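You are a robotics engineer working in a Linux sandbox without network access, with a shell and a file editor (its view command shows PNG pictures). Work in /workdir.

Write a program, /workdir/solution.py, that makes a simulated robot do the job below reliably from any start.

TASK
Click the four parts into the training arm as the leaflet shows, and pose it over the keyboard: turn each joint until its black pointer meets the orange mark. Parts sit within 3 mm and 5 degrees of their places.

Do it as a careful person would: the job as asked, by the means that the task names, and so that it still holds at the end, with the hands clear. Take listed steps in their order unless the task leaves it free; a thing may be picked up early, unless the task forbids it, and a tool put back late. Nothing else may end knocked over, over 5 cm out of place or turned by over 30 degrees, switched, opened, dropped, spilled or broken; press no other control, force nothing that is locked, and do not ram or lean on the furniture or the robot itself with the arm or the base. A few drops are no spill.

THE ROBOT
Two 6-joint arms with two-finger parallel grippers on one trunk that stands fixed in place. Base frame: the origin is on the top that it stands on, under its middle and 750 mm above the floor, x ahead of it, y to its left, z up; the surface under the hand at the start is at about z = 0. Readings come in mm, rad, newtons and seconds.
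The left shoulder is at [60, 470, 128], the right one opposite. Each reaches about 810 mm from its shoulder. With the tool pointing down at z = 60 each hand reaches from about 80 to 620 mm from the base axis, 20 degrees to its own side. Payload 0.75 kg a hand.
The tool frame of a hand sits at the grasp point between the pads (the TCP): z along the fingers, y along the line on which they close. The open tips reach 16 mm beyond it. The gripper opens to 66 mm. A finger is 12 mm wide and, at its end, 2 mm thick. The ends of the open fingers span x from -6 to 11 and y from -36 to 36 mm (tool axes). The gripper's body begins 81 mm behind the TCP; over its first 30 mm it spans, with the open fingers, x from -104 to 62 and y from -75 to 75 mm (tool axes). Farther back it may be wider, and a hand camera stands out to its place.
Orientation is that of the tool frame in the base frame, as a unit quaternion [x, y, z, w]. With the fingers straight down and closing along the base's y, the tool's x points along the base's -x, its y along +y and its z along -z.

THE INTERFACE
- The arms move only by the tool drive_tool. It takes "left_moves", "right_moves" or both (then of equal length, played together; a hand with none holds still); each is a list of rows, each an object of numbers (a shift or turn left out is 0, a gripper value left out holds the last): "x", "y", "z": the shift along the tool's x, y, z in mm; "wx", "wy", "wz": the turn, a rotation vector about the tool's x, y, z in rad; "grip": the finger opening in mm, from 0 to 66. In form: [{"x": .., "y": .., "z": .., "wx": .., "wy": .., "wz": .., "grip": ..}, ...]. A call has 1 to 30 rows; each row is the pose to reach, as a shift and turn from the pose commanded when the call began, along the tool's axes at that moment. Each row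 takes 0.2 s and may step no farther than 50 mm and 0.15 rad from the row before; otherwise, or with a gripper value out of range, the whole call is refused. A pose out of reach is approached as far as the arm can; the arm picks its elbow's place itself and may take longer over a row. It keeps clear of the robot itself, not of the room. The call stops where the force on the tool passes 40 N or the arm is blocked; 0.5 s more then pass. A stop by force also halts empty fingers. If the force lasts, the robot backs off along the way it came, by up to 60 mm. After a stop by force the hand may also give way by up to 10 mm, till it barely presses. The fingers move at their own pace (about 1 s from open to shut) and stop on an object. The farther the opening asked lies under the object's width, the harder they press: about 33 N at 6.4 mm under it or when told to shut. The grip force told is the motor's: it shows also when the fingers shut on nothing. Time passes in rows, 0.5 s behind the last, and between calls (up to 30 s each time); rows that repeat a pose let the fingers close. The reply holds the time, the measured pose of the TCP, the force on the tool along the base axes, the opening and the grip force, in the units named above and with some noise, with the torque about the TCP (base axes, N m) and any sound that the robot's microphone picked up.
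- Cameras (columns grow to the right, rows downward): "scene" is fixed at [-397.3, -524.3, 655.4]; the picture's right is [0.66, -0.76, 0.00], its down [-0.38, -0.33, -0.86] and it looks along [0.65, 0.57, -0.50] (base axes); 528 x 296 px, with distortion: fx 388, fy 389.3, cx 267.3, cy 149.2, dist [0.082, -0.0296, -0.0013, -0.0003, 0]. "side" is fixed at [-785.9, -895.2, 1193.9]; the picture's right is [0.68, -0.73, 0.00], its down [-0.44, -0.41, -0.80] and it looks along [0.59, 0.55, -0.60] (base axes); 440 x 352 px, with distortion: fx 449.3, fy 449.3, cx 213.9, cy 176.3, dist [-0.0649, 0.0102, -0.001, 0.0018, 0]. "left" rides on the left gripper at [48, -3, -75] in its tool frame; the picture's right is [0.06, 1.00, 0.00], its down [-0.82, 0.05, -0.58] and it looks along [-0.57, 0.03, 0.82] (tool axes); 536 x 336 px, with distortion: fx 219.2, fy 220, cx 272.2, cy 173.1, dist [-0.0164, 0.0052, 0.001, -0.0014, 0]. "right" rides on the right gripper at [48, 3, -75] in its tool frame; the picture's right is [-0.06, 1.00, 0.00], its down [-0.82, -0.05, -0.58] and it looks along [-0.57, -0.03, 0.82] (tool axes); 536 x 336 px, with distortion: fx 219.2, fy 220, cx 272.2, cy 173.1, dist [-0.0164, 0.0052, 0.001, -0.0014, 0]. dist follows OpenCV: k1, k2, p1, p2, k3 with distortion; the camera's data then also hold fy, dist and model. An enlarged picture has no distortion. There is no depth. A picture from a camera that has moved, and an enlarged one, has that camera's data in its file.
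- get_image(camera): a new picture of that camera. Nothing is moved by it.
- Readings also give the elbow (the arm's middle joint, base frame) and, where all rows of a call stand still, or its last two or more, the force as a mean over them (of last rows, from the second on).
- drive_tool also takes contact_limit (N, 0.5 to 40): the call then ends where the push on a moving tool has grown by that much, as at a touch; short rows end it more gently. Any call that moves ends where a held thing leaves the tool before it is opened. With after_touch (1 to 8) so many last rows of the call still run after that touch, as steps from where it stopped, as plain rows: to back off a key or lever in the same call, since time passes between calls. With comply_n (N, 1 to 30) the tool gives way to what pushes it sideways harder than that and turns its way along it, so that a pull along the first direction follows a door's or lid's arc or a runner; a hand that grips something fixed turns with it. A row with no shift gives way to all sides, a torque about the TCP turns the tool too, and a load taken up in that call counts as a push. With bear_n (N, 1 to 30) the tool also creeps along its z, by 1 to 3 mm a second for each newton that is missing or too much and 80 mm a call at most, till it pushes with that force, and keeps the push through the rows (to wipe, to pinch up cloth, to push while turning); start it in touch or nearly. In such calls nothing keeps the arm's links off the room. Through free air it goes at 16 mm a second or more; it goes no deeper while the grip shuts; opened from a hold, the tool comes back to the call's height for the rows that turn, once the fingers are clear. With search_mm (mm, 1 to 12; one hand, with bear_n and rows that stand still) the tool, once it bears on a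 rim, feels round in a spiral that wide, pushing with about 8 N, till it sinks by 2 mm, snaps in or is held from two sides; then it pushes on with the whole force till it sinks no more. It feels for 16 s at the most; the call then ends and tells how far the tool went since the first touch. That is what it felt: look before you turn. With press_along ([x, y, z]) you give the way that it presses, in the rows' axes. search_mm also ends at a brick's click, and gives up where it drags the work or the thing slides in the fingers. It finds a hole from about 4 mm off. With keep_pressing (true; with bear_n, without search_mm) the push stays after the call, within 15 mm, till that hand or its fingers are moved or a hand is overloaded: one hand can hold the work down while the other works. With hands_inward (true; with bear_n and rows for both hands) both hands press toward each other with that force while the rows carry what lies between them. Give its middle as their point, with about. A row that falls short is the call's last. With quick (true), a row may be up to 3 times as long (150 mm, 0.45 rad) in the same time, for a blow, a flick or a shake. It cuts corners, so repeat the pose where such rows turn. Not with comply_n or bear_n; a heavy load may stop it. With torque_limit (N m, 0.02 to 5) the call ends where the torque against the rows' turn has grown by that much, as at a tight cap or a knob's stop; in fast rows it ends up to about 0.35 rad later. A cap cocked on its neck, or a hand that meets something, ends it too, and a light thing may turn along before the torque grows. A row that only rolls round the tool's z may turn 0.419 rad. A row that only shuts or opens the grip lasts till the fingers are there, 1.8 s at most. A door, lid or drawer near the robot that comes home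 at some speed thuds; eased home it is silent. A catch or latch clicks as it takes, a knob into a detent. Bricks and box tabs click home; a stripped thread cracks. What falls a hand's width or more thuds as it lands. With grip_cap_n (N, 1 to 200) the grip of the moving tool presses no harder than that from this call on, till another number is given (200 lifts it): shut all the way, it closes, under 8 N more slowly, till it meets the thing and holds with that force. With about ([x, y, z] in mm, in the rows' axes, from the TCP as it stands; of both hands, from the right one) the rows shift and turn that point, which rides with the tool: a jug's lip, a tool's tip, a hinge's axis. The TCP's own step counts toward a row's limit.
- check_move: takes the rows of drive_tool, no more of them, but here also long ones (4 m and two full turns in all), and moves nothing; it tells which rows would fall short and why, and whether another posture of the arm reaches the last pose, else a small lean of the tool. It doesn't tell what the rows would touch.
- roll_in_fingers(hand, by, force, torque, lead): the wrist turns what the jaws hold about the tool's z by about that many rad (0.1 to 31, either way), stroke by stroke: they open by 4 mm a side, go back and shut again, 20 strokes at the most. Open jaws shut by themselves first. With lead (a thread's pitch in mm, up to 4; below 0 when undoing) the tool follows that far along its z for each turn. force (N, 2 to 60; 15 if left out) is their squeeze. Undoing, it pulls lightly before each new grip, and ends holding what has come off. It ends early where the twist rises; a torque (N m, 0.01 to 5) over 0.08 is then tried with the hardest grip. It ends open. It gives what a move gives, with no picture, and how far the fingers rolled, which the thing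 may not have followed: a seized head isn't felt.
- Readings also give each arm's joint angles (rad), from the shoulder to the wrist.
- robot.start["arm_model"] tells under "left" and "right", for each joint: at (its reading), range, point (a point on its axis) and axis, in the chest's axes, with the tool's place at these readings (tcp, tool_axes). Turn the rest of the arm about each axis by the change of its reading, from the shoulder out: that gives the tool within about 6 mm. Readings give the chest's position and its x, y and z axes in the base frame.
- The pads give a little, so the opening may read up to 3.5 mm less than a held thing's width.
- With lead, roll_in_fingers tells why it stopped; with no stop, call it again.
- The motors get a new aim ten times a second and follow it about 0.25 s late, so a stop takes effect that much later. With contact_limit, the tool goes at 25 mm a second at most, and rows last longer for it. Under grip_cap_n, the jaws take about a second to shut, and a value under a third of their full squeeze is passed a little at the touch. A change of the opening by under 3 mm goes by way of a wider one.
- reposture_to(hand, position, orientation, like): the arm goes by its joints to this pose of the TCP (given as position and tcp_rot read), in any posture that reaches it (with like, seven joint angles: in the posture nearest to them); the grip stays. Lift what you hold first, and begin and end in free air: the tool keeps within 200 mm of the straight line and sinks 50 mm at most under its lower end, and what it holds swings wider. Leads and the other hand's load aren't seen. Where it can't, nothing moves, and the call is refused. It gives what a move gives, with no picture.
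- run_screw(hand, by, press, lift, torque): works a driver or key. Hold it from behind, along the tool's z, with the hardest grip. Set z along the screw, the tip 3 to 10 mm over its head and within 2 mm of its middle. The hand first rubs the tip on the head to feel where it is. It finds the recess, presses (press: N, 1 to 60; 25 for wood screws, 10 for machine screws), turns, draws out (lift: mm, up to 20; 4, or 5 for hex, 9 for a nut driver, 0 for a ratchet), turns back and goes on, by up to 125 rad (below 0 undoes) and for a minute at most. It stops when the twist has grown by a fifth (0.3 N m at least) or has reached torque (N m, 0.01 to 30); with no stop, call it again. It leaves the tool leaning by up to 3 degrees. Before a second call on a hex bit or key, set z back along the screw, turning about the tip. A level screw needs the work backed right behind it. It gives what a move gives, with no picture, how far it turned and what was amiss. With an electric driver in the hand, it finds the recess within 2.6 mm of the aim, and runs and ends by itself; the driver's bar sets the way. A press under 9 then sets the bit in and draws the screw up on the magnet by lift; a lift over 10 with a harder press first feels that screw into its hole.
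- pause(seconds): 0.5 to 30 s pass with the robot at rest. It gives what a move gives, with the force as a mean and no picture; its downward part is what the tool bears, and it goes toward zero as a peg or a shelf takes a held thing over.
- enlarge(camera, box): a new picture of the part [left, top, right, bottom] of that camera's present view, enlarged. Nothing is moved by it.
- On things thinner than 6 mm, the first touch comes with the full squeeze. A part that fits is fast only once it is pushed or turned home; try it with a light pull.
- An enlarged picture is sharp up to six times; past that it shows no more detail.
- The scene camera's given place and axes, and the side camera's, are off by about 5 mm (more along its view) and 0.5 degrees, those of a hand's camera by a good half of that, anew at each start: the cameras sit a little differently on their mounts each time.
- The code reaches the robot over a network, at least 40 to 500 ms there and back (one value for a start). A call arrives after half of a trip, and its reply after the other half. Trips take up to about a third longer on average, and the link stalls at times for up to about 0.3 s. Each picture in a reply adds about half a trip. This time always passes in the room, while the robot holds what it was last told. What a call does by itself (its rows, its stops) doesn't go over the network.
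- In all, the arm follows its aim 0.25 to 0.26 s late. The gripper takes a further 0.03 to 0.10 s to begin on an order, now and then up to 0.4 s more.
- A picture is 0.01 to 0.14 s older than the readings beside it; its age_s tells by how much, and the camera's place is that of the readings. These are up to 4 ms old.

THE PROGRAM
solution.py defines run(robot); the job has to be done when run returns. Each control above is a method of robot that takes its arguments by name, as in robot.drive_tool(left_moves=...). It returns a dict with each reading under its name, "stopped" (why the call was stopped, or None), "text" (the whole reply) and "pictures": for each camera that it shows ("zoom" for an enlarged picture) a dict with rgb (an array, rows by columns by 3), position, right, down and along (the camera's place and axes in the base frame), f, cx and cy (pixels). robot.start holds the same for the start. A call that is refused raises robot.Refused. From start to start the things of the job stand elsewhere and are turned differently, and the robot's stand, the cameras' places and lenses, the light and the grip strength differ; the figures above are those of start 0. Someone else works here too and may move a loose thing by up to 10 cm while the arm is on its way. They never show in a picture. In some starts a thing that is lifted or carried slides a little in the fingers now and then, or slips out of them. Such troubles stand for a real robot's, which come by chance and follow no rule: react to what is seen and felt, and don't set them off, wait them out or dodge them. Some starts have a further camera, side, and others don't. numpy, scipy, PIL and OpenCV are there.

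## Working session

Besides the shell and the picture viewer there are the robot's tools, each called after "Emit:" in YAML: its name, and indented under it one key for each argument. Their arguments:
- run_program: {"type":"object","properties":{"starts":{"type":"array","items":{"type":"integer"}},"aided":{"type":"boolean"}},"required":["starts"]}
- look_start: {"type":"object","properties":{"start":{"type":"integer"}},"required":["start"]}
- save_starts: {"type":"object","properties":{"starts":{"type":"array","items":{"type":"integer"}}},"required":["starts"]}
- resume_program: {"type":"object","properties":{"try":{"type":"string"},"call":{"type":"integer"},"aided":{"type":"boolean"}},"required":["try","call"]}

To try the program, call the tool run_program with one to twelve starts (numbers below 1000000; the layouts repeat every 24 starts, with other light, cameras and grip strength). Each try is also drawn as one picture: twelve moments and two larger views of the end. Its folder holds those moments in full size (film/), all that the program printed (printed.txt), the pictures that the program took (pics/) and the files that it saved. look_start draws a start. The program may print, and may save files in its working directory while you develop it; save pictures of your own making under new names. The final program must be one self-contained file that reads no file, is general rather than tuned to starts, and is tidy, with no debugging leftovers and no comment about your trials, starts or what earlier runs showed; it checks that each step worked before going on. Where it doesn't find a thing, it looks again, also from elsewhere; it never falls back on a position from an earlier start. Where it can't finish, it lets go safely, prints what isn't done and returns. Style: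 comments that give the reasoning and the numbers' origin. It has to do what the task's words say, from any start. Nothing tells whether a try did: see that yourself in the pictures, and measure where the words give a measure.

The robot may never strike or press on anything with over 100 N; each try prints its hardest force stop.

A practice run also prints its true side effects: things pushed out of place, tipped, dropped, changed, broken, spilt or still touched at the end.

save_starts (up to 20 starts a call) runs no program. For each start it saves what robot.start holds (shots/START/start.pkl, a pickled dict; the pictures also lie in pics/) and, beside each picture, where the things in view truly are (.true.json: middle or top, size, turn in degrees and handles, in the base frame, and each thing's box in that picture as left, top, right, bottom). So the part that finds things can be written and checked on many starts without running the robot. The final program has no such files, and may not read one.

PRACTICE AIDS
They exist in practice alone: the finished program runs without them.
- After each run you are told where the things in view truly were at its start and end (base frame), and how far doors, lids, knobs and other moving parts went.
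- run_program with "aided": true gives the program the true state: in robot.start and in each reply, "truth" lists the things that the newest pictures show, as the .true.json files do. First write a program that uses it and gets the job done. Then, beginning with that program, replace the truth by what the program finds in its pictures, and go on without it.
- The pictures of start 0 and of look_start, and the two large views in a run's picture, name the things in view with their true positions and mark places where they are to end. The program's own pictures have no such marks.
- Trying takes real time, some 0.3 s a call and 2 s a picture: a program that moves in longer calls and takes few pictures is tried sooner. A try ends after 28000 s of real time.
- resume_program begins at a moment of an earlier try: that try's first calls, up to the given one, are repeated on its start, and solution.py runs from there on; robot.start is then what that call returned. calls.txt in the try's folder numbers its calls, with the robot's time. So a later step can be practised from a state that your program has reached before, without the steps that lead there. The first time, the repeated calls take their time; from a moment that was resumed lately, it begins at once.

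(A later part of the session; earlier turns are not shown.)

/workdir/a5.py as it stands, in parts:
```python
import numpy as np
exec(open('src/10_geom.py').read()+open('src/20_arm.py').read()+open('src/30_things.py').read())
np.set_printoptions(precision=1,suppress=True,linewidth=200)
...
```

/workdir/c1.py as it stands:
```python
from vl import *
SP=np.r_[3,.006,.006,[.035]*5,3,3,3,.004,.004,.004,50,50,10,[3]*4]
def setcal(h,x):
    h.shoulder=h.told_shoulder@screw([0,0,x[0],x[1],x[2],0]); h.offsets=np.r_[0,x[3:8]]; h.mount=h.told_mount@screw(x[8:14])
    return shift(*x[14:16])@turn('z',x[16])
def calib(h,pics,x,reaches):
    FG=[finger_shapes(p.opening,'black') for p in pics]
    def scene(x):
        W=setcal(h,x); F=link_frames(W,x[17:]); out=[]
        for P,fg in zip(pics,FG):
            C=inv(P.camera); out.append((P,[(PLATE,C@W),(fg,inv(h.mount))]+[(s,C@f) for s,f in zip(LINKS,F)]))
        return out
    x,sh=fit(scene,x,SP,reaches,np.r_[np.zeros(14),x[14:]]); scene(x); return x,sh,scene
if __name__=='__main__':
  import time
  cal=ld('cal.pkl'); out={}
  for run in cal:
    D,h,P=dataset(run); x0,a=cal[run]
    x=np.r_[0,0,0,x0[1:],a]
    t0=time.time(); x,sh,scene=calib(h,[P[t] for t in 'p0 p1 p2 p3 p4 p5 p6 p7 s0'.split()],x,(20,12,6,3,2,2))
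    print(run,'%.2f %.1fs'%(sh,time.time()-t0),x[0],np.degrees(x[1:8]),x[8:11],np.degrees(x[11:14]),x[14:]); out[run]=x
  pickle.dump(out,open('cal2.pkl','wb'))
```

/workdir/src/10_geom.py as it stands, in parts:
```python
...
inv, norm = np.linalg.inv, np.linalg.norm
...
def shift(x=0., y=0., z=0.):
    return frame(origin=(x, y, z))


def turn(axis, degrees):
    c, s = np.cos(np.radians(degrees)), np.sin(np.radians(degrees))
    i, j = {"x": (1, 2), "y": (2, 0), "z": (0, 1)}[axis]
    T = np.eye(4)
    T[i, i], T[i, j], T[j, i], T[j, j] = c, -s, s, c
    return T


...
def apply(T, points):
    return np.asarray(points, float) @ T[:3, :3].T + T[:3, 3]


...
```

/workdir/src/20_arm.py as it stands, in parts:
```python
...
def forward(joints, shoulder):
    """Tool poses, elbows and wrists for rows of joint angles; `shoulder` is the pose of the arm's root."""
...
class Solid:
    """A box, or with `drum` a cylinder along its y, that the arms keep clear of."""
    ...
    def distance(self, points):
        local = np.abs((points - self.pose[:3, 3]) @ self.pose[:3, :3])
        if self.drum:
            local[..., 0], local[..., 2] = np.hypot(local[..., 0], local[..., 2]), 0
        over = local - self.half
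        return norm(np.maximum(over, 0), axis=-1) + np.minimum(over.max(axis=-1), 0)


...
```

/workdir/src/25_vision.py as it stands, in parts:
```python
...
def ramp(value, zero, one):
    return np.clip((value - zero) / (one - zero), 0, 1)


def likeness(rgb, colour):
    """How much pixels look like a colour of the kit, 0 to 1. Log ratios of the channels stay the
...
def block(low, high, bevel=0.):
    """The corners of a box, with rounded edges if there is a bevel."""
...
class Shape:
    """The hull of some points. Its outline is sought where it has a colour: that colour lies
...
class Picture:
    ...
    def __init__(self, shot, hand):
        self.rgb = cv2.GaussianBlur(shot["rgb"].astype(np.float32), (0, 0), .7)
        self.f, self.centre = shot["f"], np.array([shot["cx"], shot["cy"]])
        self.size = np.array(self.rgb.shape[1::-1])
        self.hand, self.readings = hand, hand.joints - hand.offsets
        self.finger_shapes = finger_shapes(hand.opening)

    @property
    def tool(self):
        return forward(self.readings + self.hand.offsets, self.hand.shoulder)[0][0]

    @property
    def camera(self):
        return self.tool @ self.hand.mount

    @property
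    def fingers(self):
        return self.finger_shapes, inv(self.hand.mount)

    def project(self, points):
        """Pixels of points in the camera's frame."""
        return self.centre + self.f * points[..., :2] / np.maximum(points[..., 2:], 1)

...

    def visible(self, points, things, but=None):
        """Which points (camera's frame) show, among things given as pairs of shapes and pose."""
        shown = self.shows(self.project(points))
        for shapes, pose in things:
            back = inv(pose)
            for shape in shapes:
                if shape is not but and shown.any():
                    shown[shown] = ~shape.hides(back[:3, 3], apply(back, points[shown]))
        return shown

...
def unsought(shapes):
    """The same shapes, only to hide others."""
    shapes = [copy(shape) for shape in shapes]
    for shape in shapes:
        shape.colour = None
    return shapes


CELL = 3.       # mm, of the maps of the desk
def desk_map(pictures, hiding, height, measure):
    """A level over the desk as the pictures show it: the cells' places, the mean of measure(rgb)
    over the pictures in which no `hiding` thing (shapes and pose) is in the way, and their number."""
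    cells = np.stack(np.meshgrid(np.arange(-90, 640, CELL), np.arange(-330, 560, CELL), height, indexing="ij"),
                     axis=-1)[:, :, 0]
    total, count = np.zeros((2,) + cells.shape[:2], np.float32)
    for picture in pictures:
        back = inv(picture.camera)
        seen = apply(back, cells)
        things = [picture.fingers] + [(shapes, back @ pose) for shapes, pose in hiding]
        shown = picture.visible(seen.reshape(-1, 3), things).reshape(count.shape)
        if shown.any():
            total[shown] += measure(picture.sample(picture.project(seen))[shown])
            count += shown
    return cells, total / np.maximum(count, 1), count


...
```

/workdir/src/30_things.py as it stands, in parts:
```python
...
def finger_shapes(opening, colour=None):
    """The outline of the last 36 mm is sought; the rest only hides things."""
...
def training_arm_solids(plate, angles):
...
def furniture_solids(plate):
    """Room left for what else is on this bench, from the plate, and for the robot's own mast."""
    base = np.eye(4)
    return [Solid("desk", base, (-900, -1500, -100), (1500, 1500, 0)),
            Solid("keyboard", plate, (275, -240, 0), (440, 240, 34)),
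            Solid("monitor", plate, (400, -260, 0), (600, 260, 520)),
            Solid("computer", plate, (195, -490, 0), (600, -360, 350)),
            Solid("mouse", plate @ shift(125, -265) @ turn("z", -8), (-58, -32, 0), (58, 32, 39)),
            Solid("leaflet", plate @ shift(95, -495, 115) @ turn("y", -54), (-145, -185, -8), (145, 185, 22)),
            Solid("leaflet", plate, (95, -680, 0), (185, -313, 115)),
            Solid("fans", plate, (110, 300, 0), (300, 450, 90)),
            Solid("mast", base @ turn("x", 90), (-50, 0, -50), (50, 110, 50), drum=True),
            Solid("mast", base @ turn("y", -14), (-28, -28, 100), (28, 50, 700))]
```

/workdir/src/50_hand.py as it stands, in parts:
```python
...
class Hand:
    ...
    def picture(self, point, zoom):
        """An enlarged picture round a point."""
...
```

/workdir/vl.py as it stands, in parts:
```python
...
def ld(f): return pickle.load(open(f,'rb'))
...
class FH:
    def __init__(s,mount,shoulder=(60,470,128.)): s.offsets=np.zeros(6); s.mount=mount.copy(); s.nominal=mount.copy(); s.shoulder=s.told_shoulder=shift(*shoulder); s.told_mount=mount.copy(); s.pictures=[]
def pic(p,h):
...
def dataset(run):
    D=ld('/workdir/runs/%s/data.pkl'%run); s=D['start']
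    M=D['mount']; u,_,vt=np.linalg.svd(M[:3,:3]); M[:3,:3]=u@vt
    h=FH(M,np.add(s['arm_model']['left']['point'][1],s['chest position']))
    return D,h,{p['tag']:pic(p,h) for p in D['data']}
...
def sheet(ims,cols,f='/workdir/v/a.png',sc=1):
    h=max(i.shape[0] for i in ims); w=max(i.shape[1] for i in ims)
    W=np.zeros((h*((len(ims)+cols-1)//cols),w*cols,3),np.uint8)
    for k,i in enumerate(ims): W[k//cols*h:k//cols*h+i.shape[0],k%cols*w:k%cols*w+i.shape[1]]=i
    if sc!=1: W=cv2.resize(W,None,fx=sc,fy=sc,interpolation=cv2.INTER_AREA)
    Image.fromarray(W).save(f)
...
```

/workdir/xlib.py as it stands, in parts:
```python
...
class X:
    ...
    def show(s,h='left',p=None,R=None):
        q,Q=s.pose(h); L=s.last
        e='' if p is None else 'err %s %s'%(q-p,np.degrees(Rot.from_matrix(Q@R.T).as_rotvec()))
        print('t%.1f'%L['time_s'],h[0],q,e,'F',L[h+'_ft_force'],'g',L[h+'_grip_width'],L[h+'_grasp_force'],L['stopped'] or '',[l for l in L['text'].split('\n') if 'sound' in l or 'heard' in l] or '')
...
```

View /workdir/v/a.png

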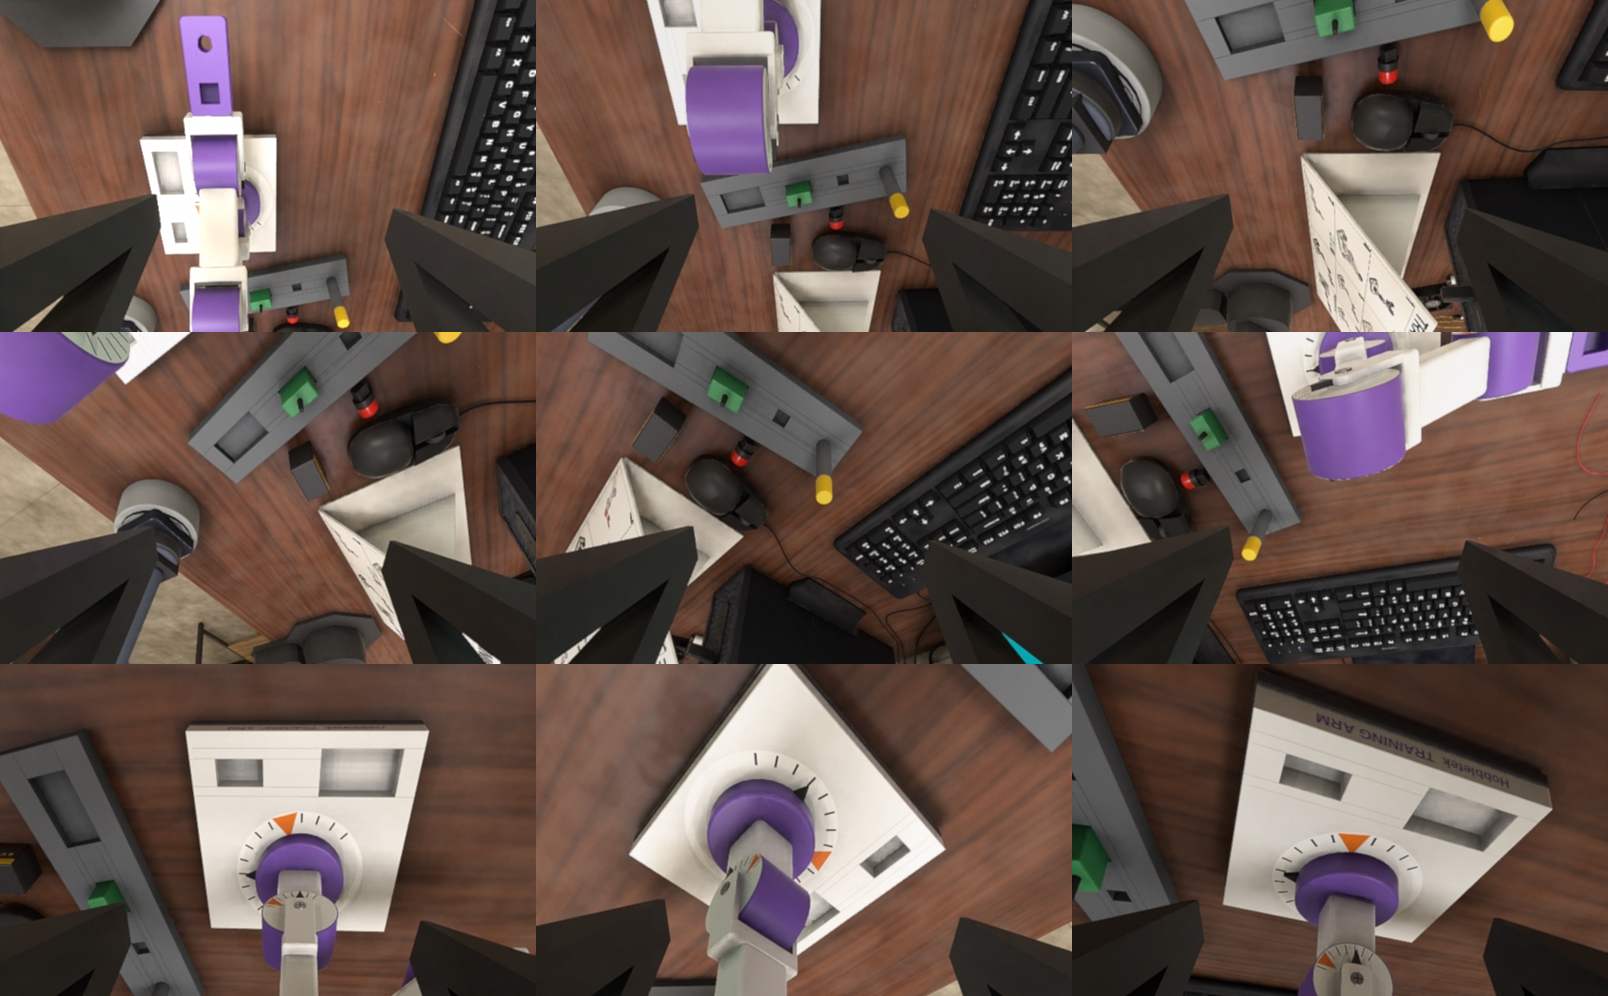

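```bash
cd /workdir && python3 - <<'EOF'
import re
p='src/25_vision.py'; s=open(p).read()
s=s.replace('''        self.finger_shapes = finger_shapes(hand.opening)

    @property
    def tool(self):
        return forward(self.readings + self.hand.offsets, self.hand.shoulder)[0][0]

    @property
    def camera(self):
        return self.tool @ self.hand.mount

    @property
    def fingers(self):
        return self.finger_shapes, inv(self.hand.mount)
''','''        self.riders = [(finger_shapes(hand.opening), np.eye(4))]        # in tool axes
        if hand.part:
            self.riders.append((unsought(hand.part.shapes), hand.hold))

    @property
    def camera(self):
        return forward(self.readings + self.hand.offsets, self.hand.shoulder)[0][0] @ self.hand.mount

    def facing(self, things):
        """Things (pairs of shapes and pose) in the camera's frame, and what rides on the hand."""
        return [(shapes, back @ pose) for group, back in ((things, inv(self.camera)), (self.riders, inv(self.hand.mount)))
                for shapes, pose in group]
''')
s=s.replace('''        back = inv(picture.camera)
        seen = apply(back, cells)
        things = [picture.fingers] + [(shapes, back @ pose) for shapes, pose in hiding]
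        shown = picture.visible(seen.reshape(-1, 3), things).reshape(count.shape)
''','''        seen = apply(inv(picture.camera), cells)
        shown = picture.visible(seen.reshape(-1, 3), picture.facing(hiding)).reshape(count.shape)
''')
s=s.replace('''    def visible(self, points, things, but=None):''','''    def colour_at(self, points, colour, hiding=()):
        """How much points of the room look like a colour, and which of them show."""
        seen = apply(inv(self.camera), points).reshape(-1, 3)
        shown = self.visible(seen, self.facing(hiding))
        u, v = np.int32(np.round(self.project(seen[shown]))).T
        like = np.zeros(len(seen))
        like[shown] = likeness(self.rgb[v, u], colour)
        return like.reshape(np.shape(points)[:-1]), shown.reshape(np.shape(points)[:-1])

    def visible(self, points, things, but=None):''')
open(p,'w').write(s)
p='vl.py'; s=open(p).read()
s=s.replace("s.pictures=[]","s.pictures=[]; s.part=None")
open(p,'w').write(s)
EOF
cat > t.py <<'EOF'
from c1 import *
import time
cal=ld('cal2.pkl'); ims=[]
def hiders(solids): return [([Shape(block(-s.half,s.half))],s.pose) for s in solids]
for run in cal:
    D,h,P=dataset(run); W=setcal(h,cal[run]); base=W@shift(-170,-D['y0'])
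    S=[P['s%d'%k] for k in range(6)]
    sol=training_arm_solids(W,cal[run][17:])+furniture_solids(W)
    H=hiders(sol)
    part=kit()[1]; t=D['truth'][part.name]
    row=[]
    for z in (14,30):
        cells,m,c=desk_map(S,H,z,lambda rgb:likeness(rgb,'black'))
        _,y,_=desk_map(S,H,z,lambda rgb:likeness(rgb,'yellow'))
        free=np.min([s.distance(cells) for s in sol[:-10]+sol[-9:]],axis=0)>10
        w=np.float32(c>0); bl=lambda m,s:cv2.GaussianBlur(m*w,(0,0),s/CELL)/(cv2.GaussianBlur(w,(0,0),s/CELL)+.15)
        d=(bl(m,9)-bl(m,27))*np.minimum(c,2)/2*free
        pk=np.argwhere((d==cv2.dilate(d,np.ones((15,15))))&(d>.03))
        best=[(d[i,j],apply(inv(base),cells[i,j]),bl(y,12)[i,j],c[i,j]) for i,j in pk]
        best.sort(key=lambda b:-b[0]); print(z,t['centre'],['%.2f %s y%.2f n%d'%(b[0],np.int32(b[1][:2]),b[2],b[3]) for b in best[:4]])
        row+=[np.dstack([m,m+y,m*free+.5*~free])]
    ims+=[np.uint8(np.clip(r,0,1)*255) for r in row]
sheet(ims,4)
EOF
python3 t.py
```

```text
14 [152.0, -51.0, 18.0] ['0.22 [ 408 -139] y0.00 n4', '0.20 [432 415] y0.00 n2', '0.20 [ 477 -106] y0.00 n2', '0.19 [ 468 -139] y0.00 n2']
30 [152.0, -51.0, 18.0] ['0.30 [ 399 -136] y0.00 n3', '0.26 [ 100 -329] y0.00 n2', '0.26 [  52 -330] y0.00 n2', '0.26 [434  13] y0.00 n3']
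14 [57.0, 116.0, 18.0] ['0.23 [406 -89] y0.00 n4', '0.22 [ 42 118] y0.04 n2', '0.20 [478 -54] y0.00 n2', '0.19 [434 312] y0.00 n3']
30 [57.0, 116.0, 18.0] ['0.29 [397 -86] y0.00 n4', '0.27 [ 106 -332] y0.00 n2', '0.27 [  49 -331] y0.00 n2', '0.26 [434  60] y0.00 n3']
14 [107.0, -43.0, 14.0] ['0.26 [107 -28] y0.00 n3', '0.20 [ 481 -107] y0.00 n2', '0.19 [433 412] y0.00 n2', '0.18 [ 468 -139] y0.00 n3']
30 [107.0, -43.0, 14.0] ['0.30 [ 399 -138] y0.00 n3', '0.26 [113 -19] y0.00 n3', '0.25 [ 101 -334] y0.00 n2', '0.24 [  53 -333] y0.00 n2']
14 [195.0, -35.0, 18.0] ['0.27 [196 -14] y0.00 n5', '0.21 [433 398] y0.00 n2', '0.19 [ 406 -138] y0.00 n4', '0.19 [ 478 -105] y0.00 n2']
30 [195.0, -35.0, 18.0] ['0.29 [ 400 -135] y0.00 n4', '0.26 [196  -5] y0.00 n5', '0.22 [433  17] y0.00 n5', '0.22 [433  92] y0.00 n3']
```

View /workdir/v/a.png

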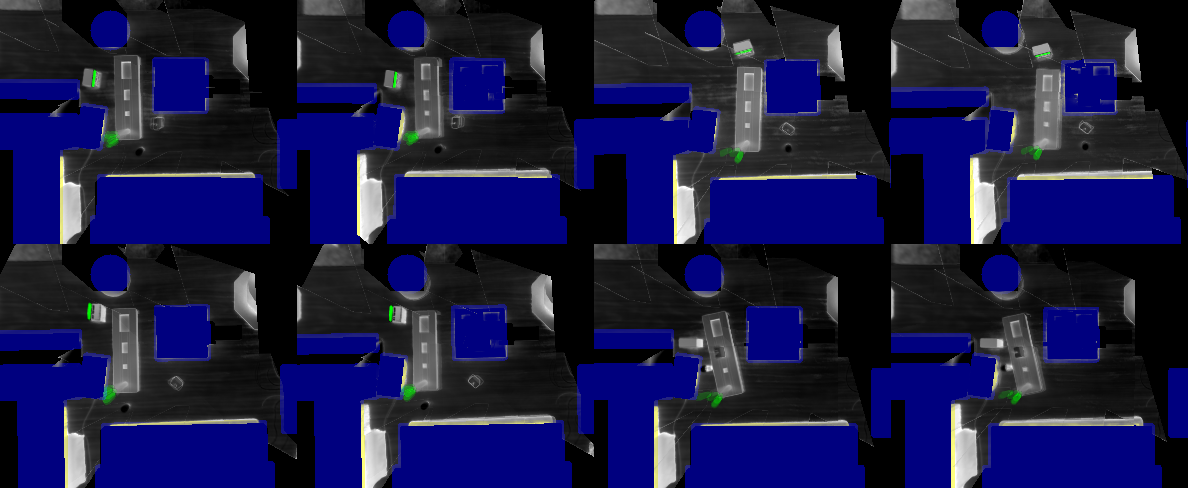

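```bash
cd /workdir && python3 - <<'EOF'
p='src/30_things.py'; s=open(p).read()
s=s.replace('''Solid("keyboard", plate, (275, -240, 0), (440, 240, 34)),''','''Solid("keyboard", plate, (256, -240, 0), (440, 240, 34)),
            Solid("cables", plate, (215, -365, 0), (440, -295, 40)),''')
s=s.replace('''            Solid("mast", base @ turn("x", 90), (-50, 0, -50), (50, 110, 50), drum=True),''','''            Solid("mast", base @ turn("x", 90), (-55, 0, -55), (55, 110, 55), drum=True),''')
open(p,'w').write(s)
EOF
cat > t.py <<'EOF'
from c1 import *
import time
cal=ld('cal2.pkl'); ims=[]
def hiders(solids): return [([Shape(block(-s.half-3,s.half+3))],s.pose) for s in solids]
for run in cal:
    D,h,P=dataset(run); W=setcal(h,cal[run]); base=W@shift(-170,-D['y0'])
    S=[P['s%d'%k] for k in range(6)]
    sol=training_arm_solids(W,cal[run][17:])+furniture_solids(W)
    sol+=[Solid('s',base@shift(*D['truth']['stylus']['centre'][:2]),(-8,-8,0),(8,8,106))]
    H=hiders([s for s in sol if s.name!='desk'])
    part=kit()[1]; t=D['truth'][part.name]
    row=[]
    for z in (20,):
        cells,m,c=desk_map(S,H,z,lambda rgb:ramp(likeness(rgb,'black'),.15,.45)/2+likeness(rgb,'yellow'))
        w=np.float32(c>0); bl=lambda m,s:cv2.GaussianBlur(m*w,(0,0),s/CELL)/(cv2.GaussianBlur(w,(0,0),s/CELL)+.15)
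        d=(bl(m,9)-bl(m,27))*np.minimum(c,2)/2
        pk=np.argwhere((d==cv2.dilate(d,np.ones((15,15))))&(d>.03))
        best=[(d[i,j],apply(inv(base),cells[i,j]),c[i,j]) for i,j in pk]
        best.sort(key=lambda b:-b[0]); print(z,t['centre'],['%.2f %s n%d'%(b[0],np.int32(b[1][:2]),b[2]) for b in best[:5]])
        row+=[np.dstack([m,m,m+.5*(c==0)])]
    ims+=[np.uint8(np.clip(r,0,1)*255) for r in row]
sheet(ims,4)
EOF
python3 t.py
```

```text
20 [152.0, -51.0, 18.0] ['0.31 [149 -44] n4', '0.18 [ 255 -161] n2', '0.15 [314  79] n6', '0.15 [113  45] n3', '0.13 [302 -20] n5']
20 [57.0, 116.0, 18.0] ['0.26 [ 60 127] n2', '0.21 [ 259 -106] n2', '0.17 [342 148] n4', '0.16 [56  7] n2', '0.12 [333 100] n2']
20 [107.0, -43.0, 14.0] ['0.25 [100 -61] n3', '0.20 [51 11] n2', '0.16 [328  66] n6', '0.14 [123  37] n3', '0.10 [312 195] n3']
20 [195.0, -35.0, 18.0] ['0.20 [193 -53] n5', '0.20 [49  9] n3', '0.14 [136  33] n3', '0.14 [ 253 -158] n2', '0.14 [307 -20] n5']
```

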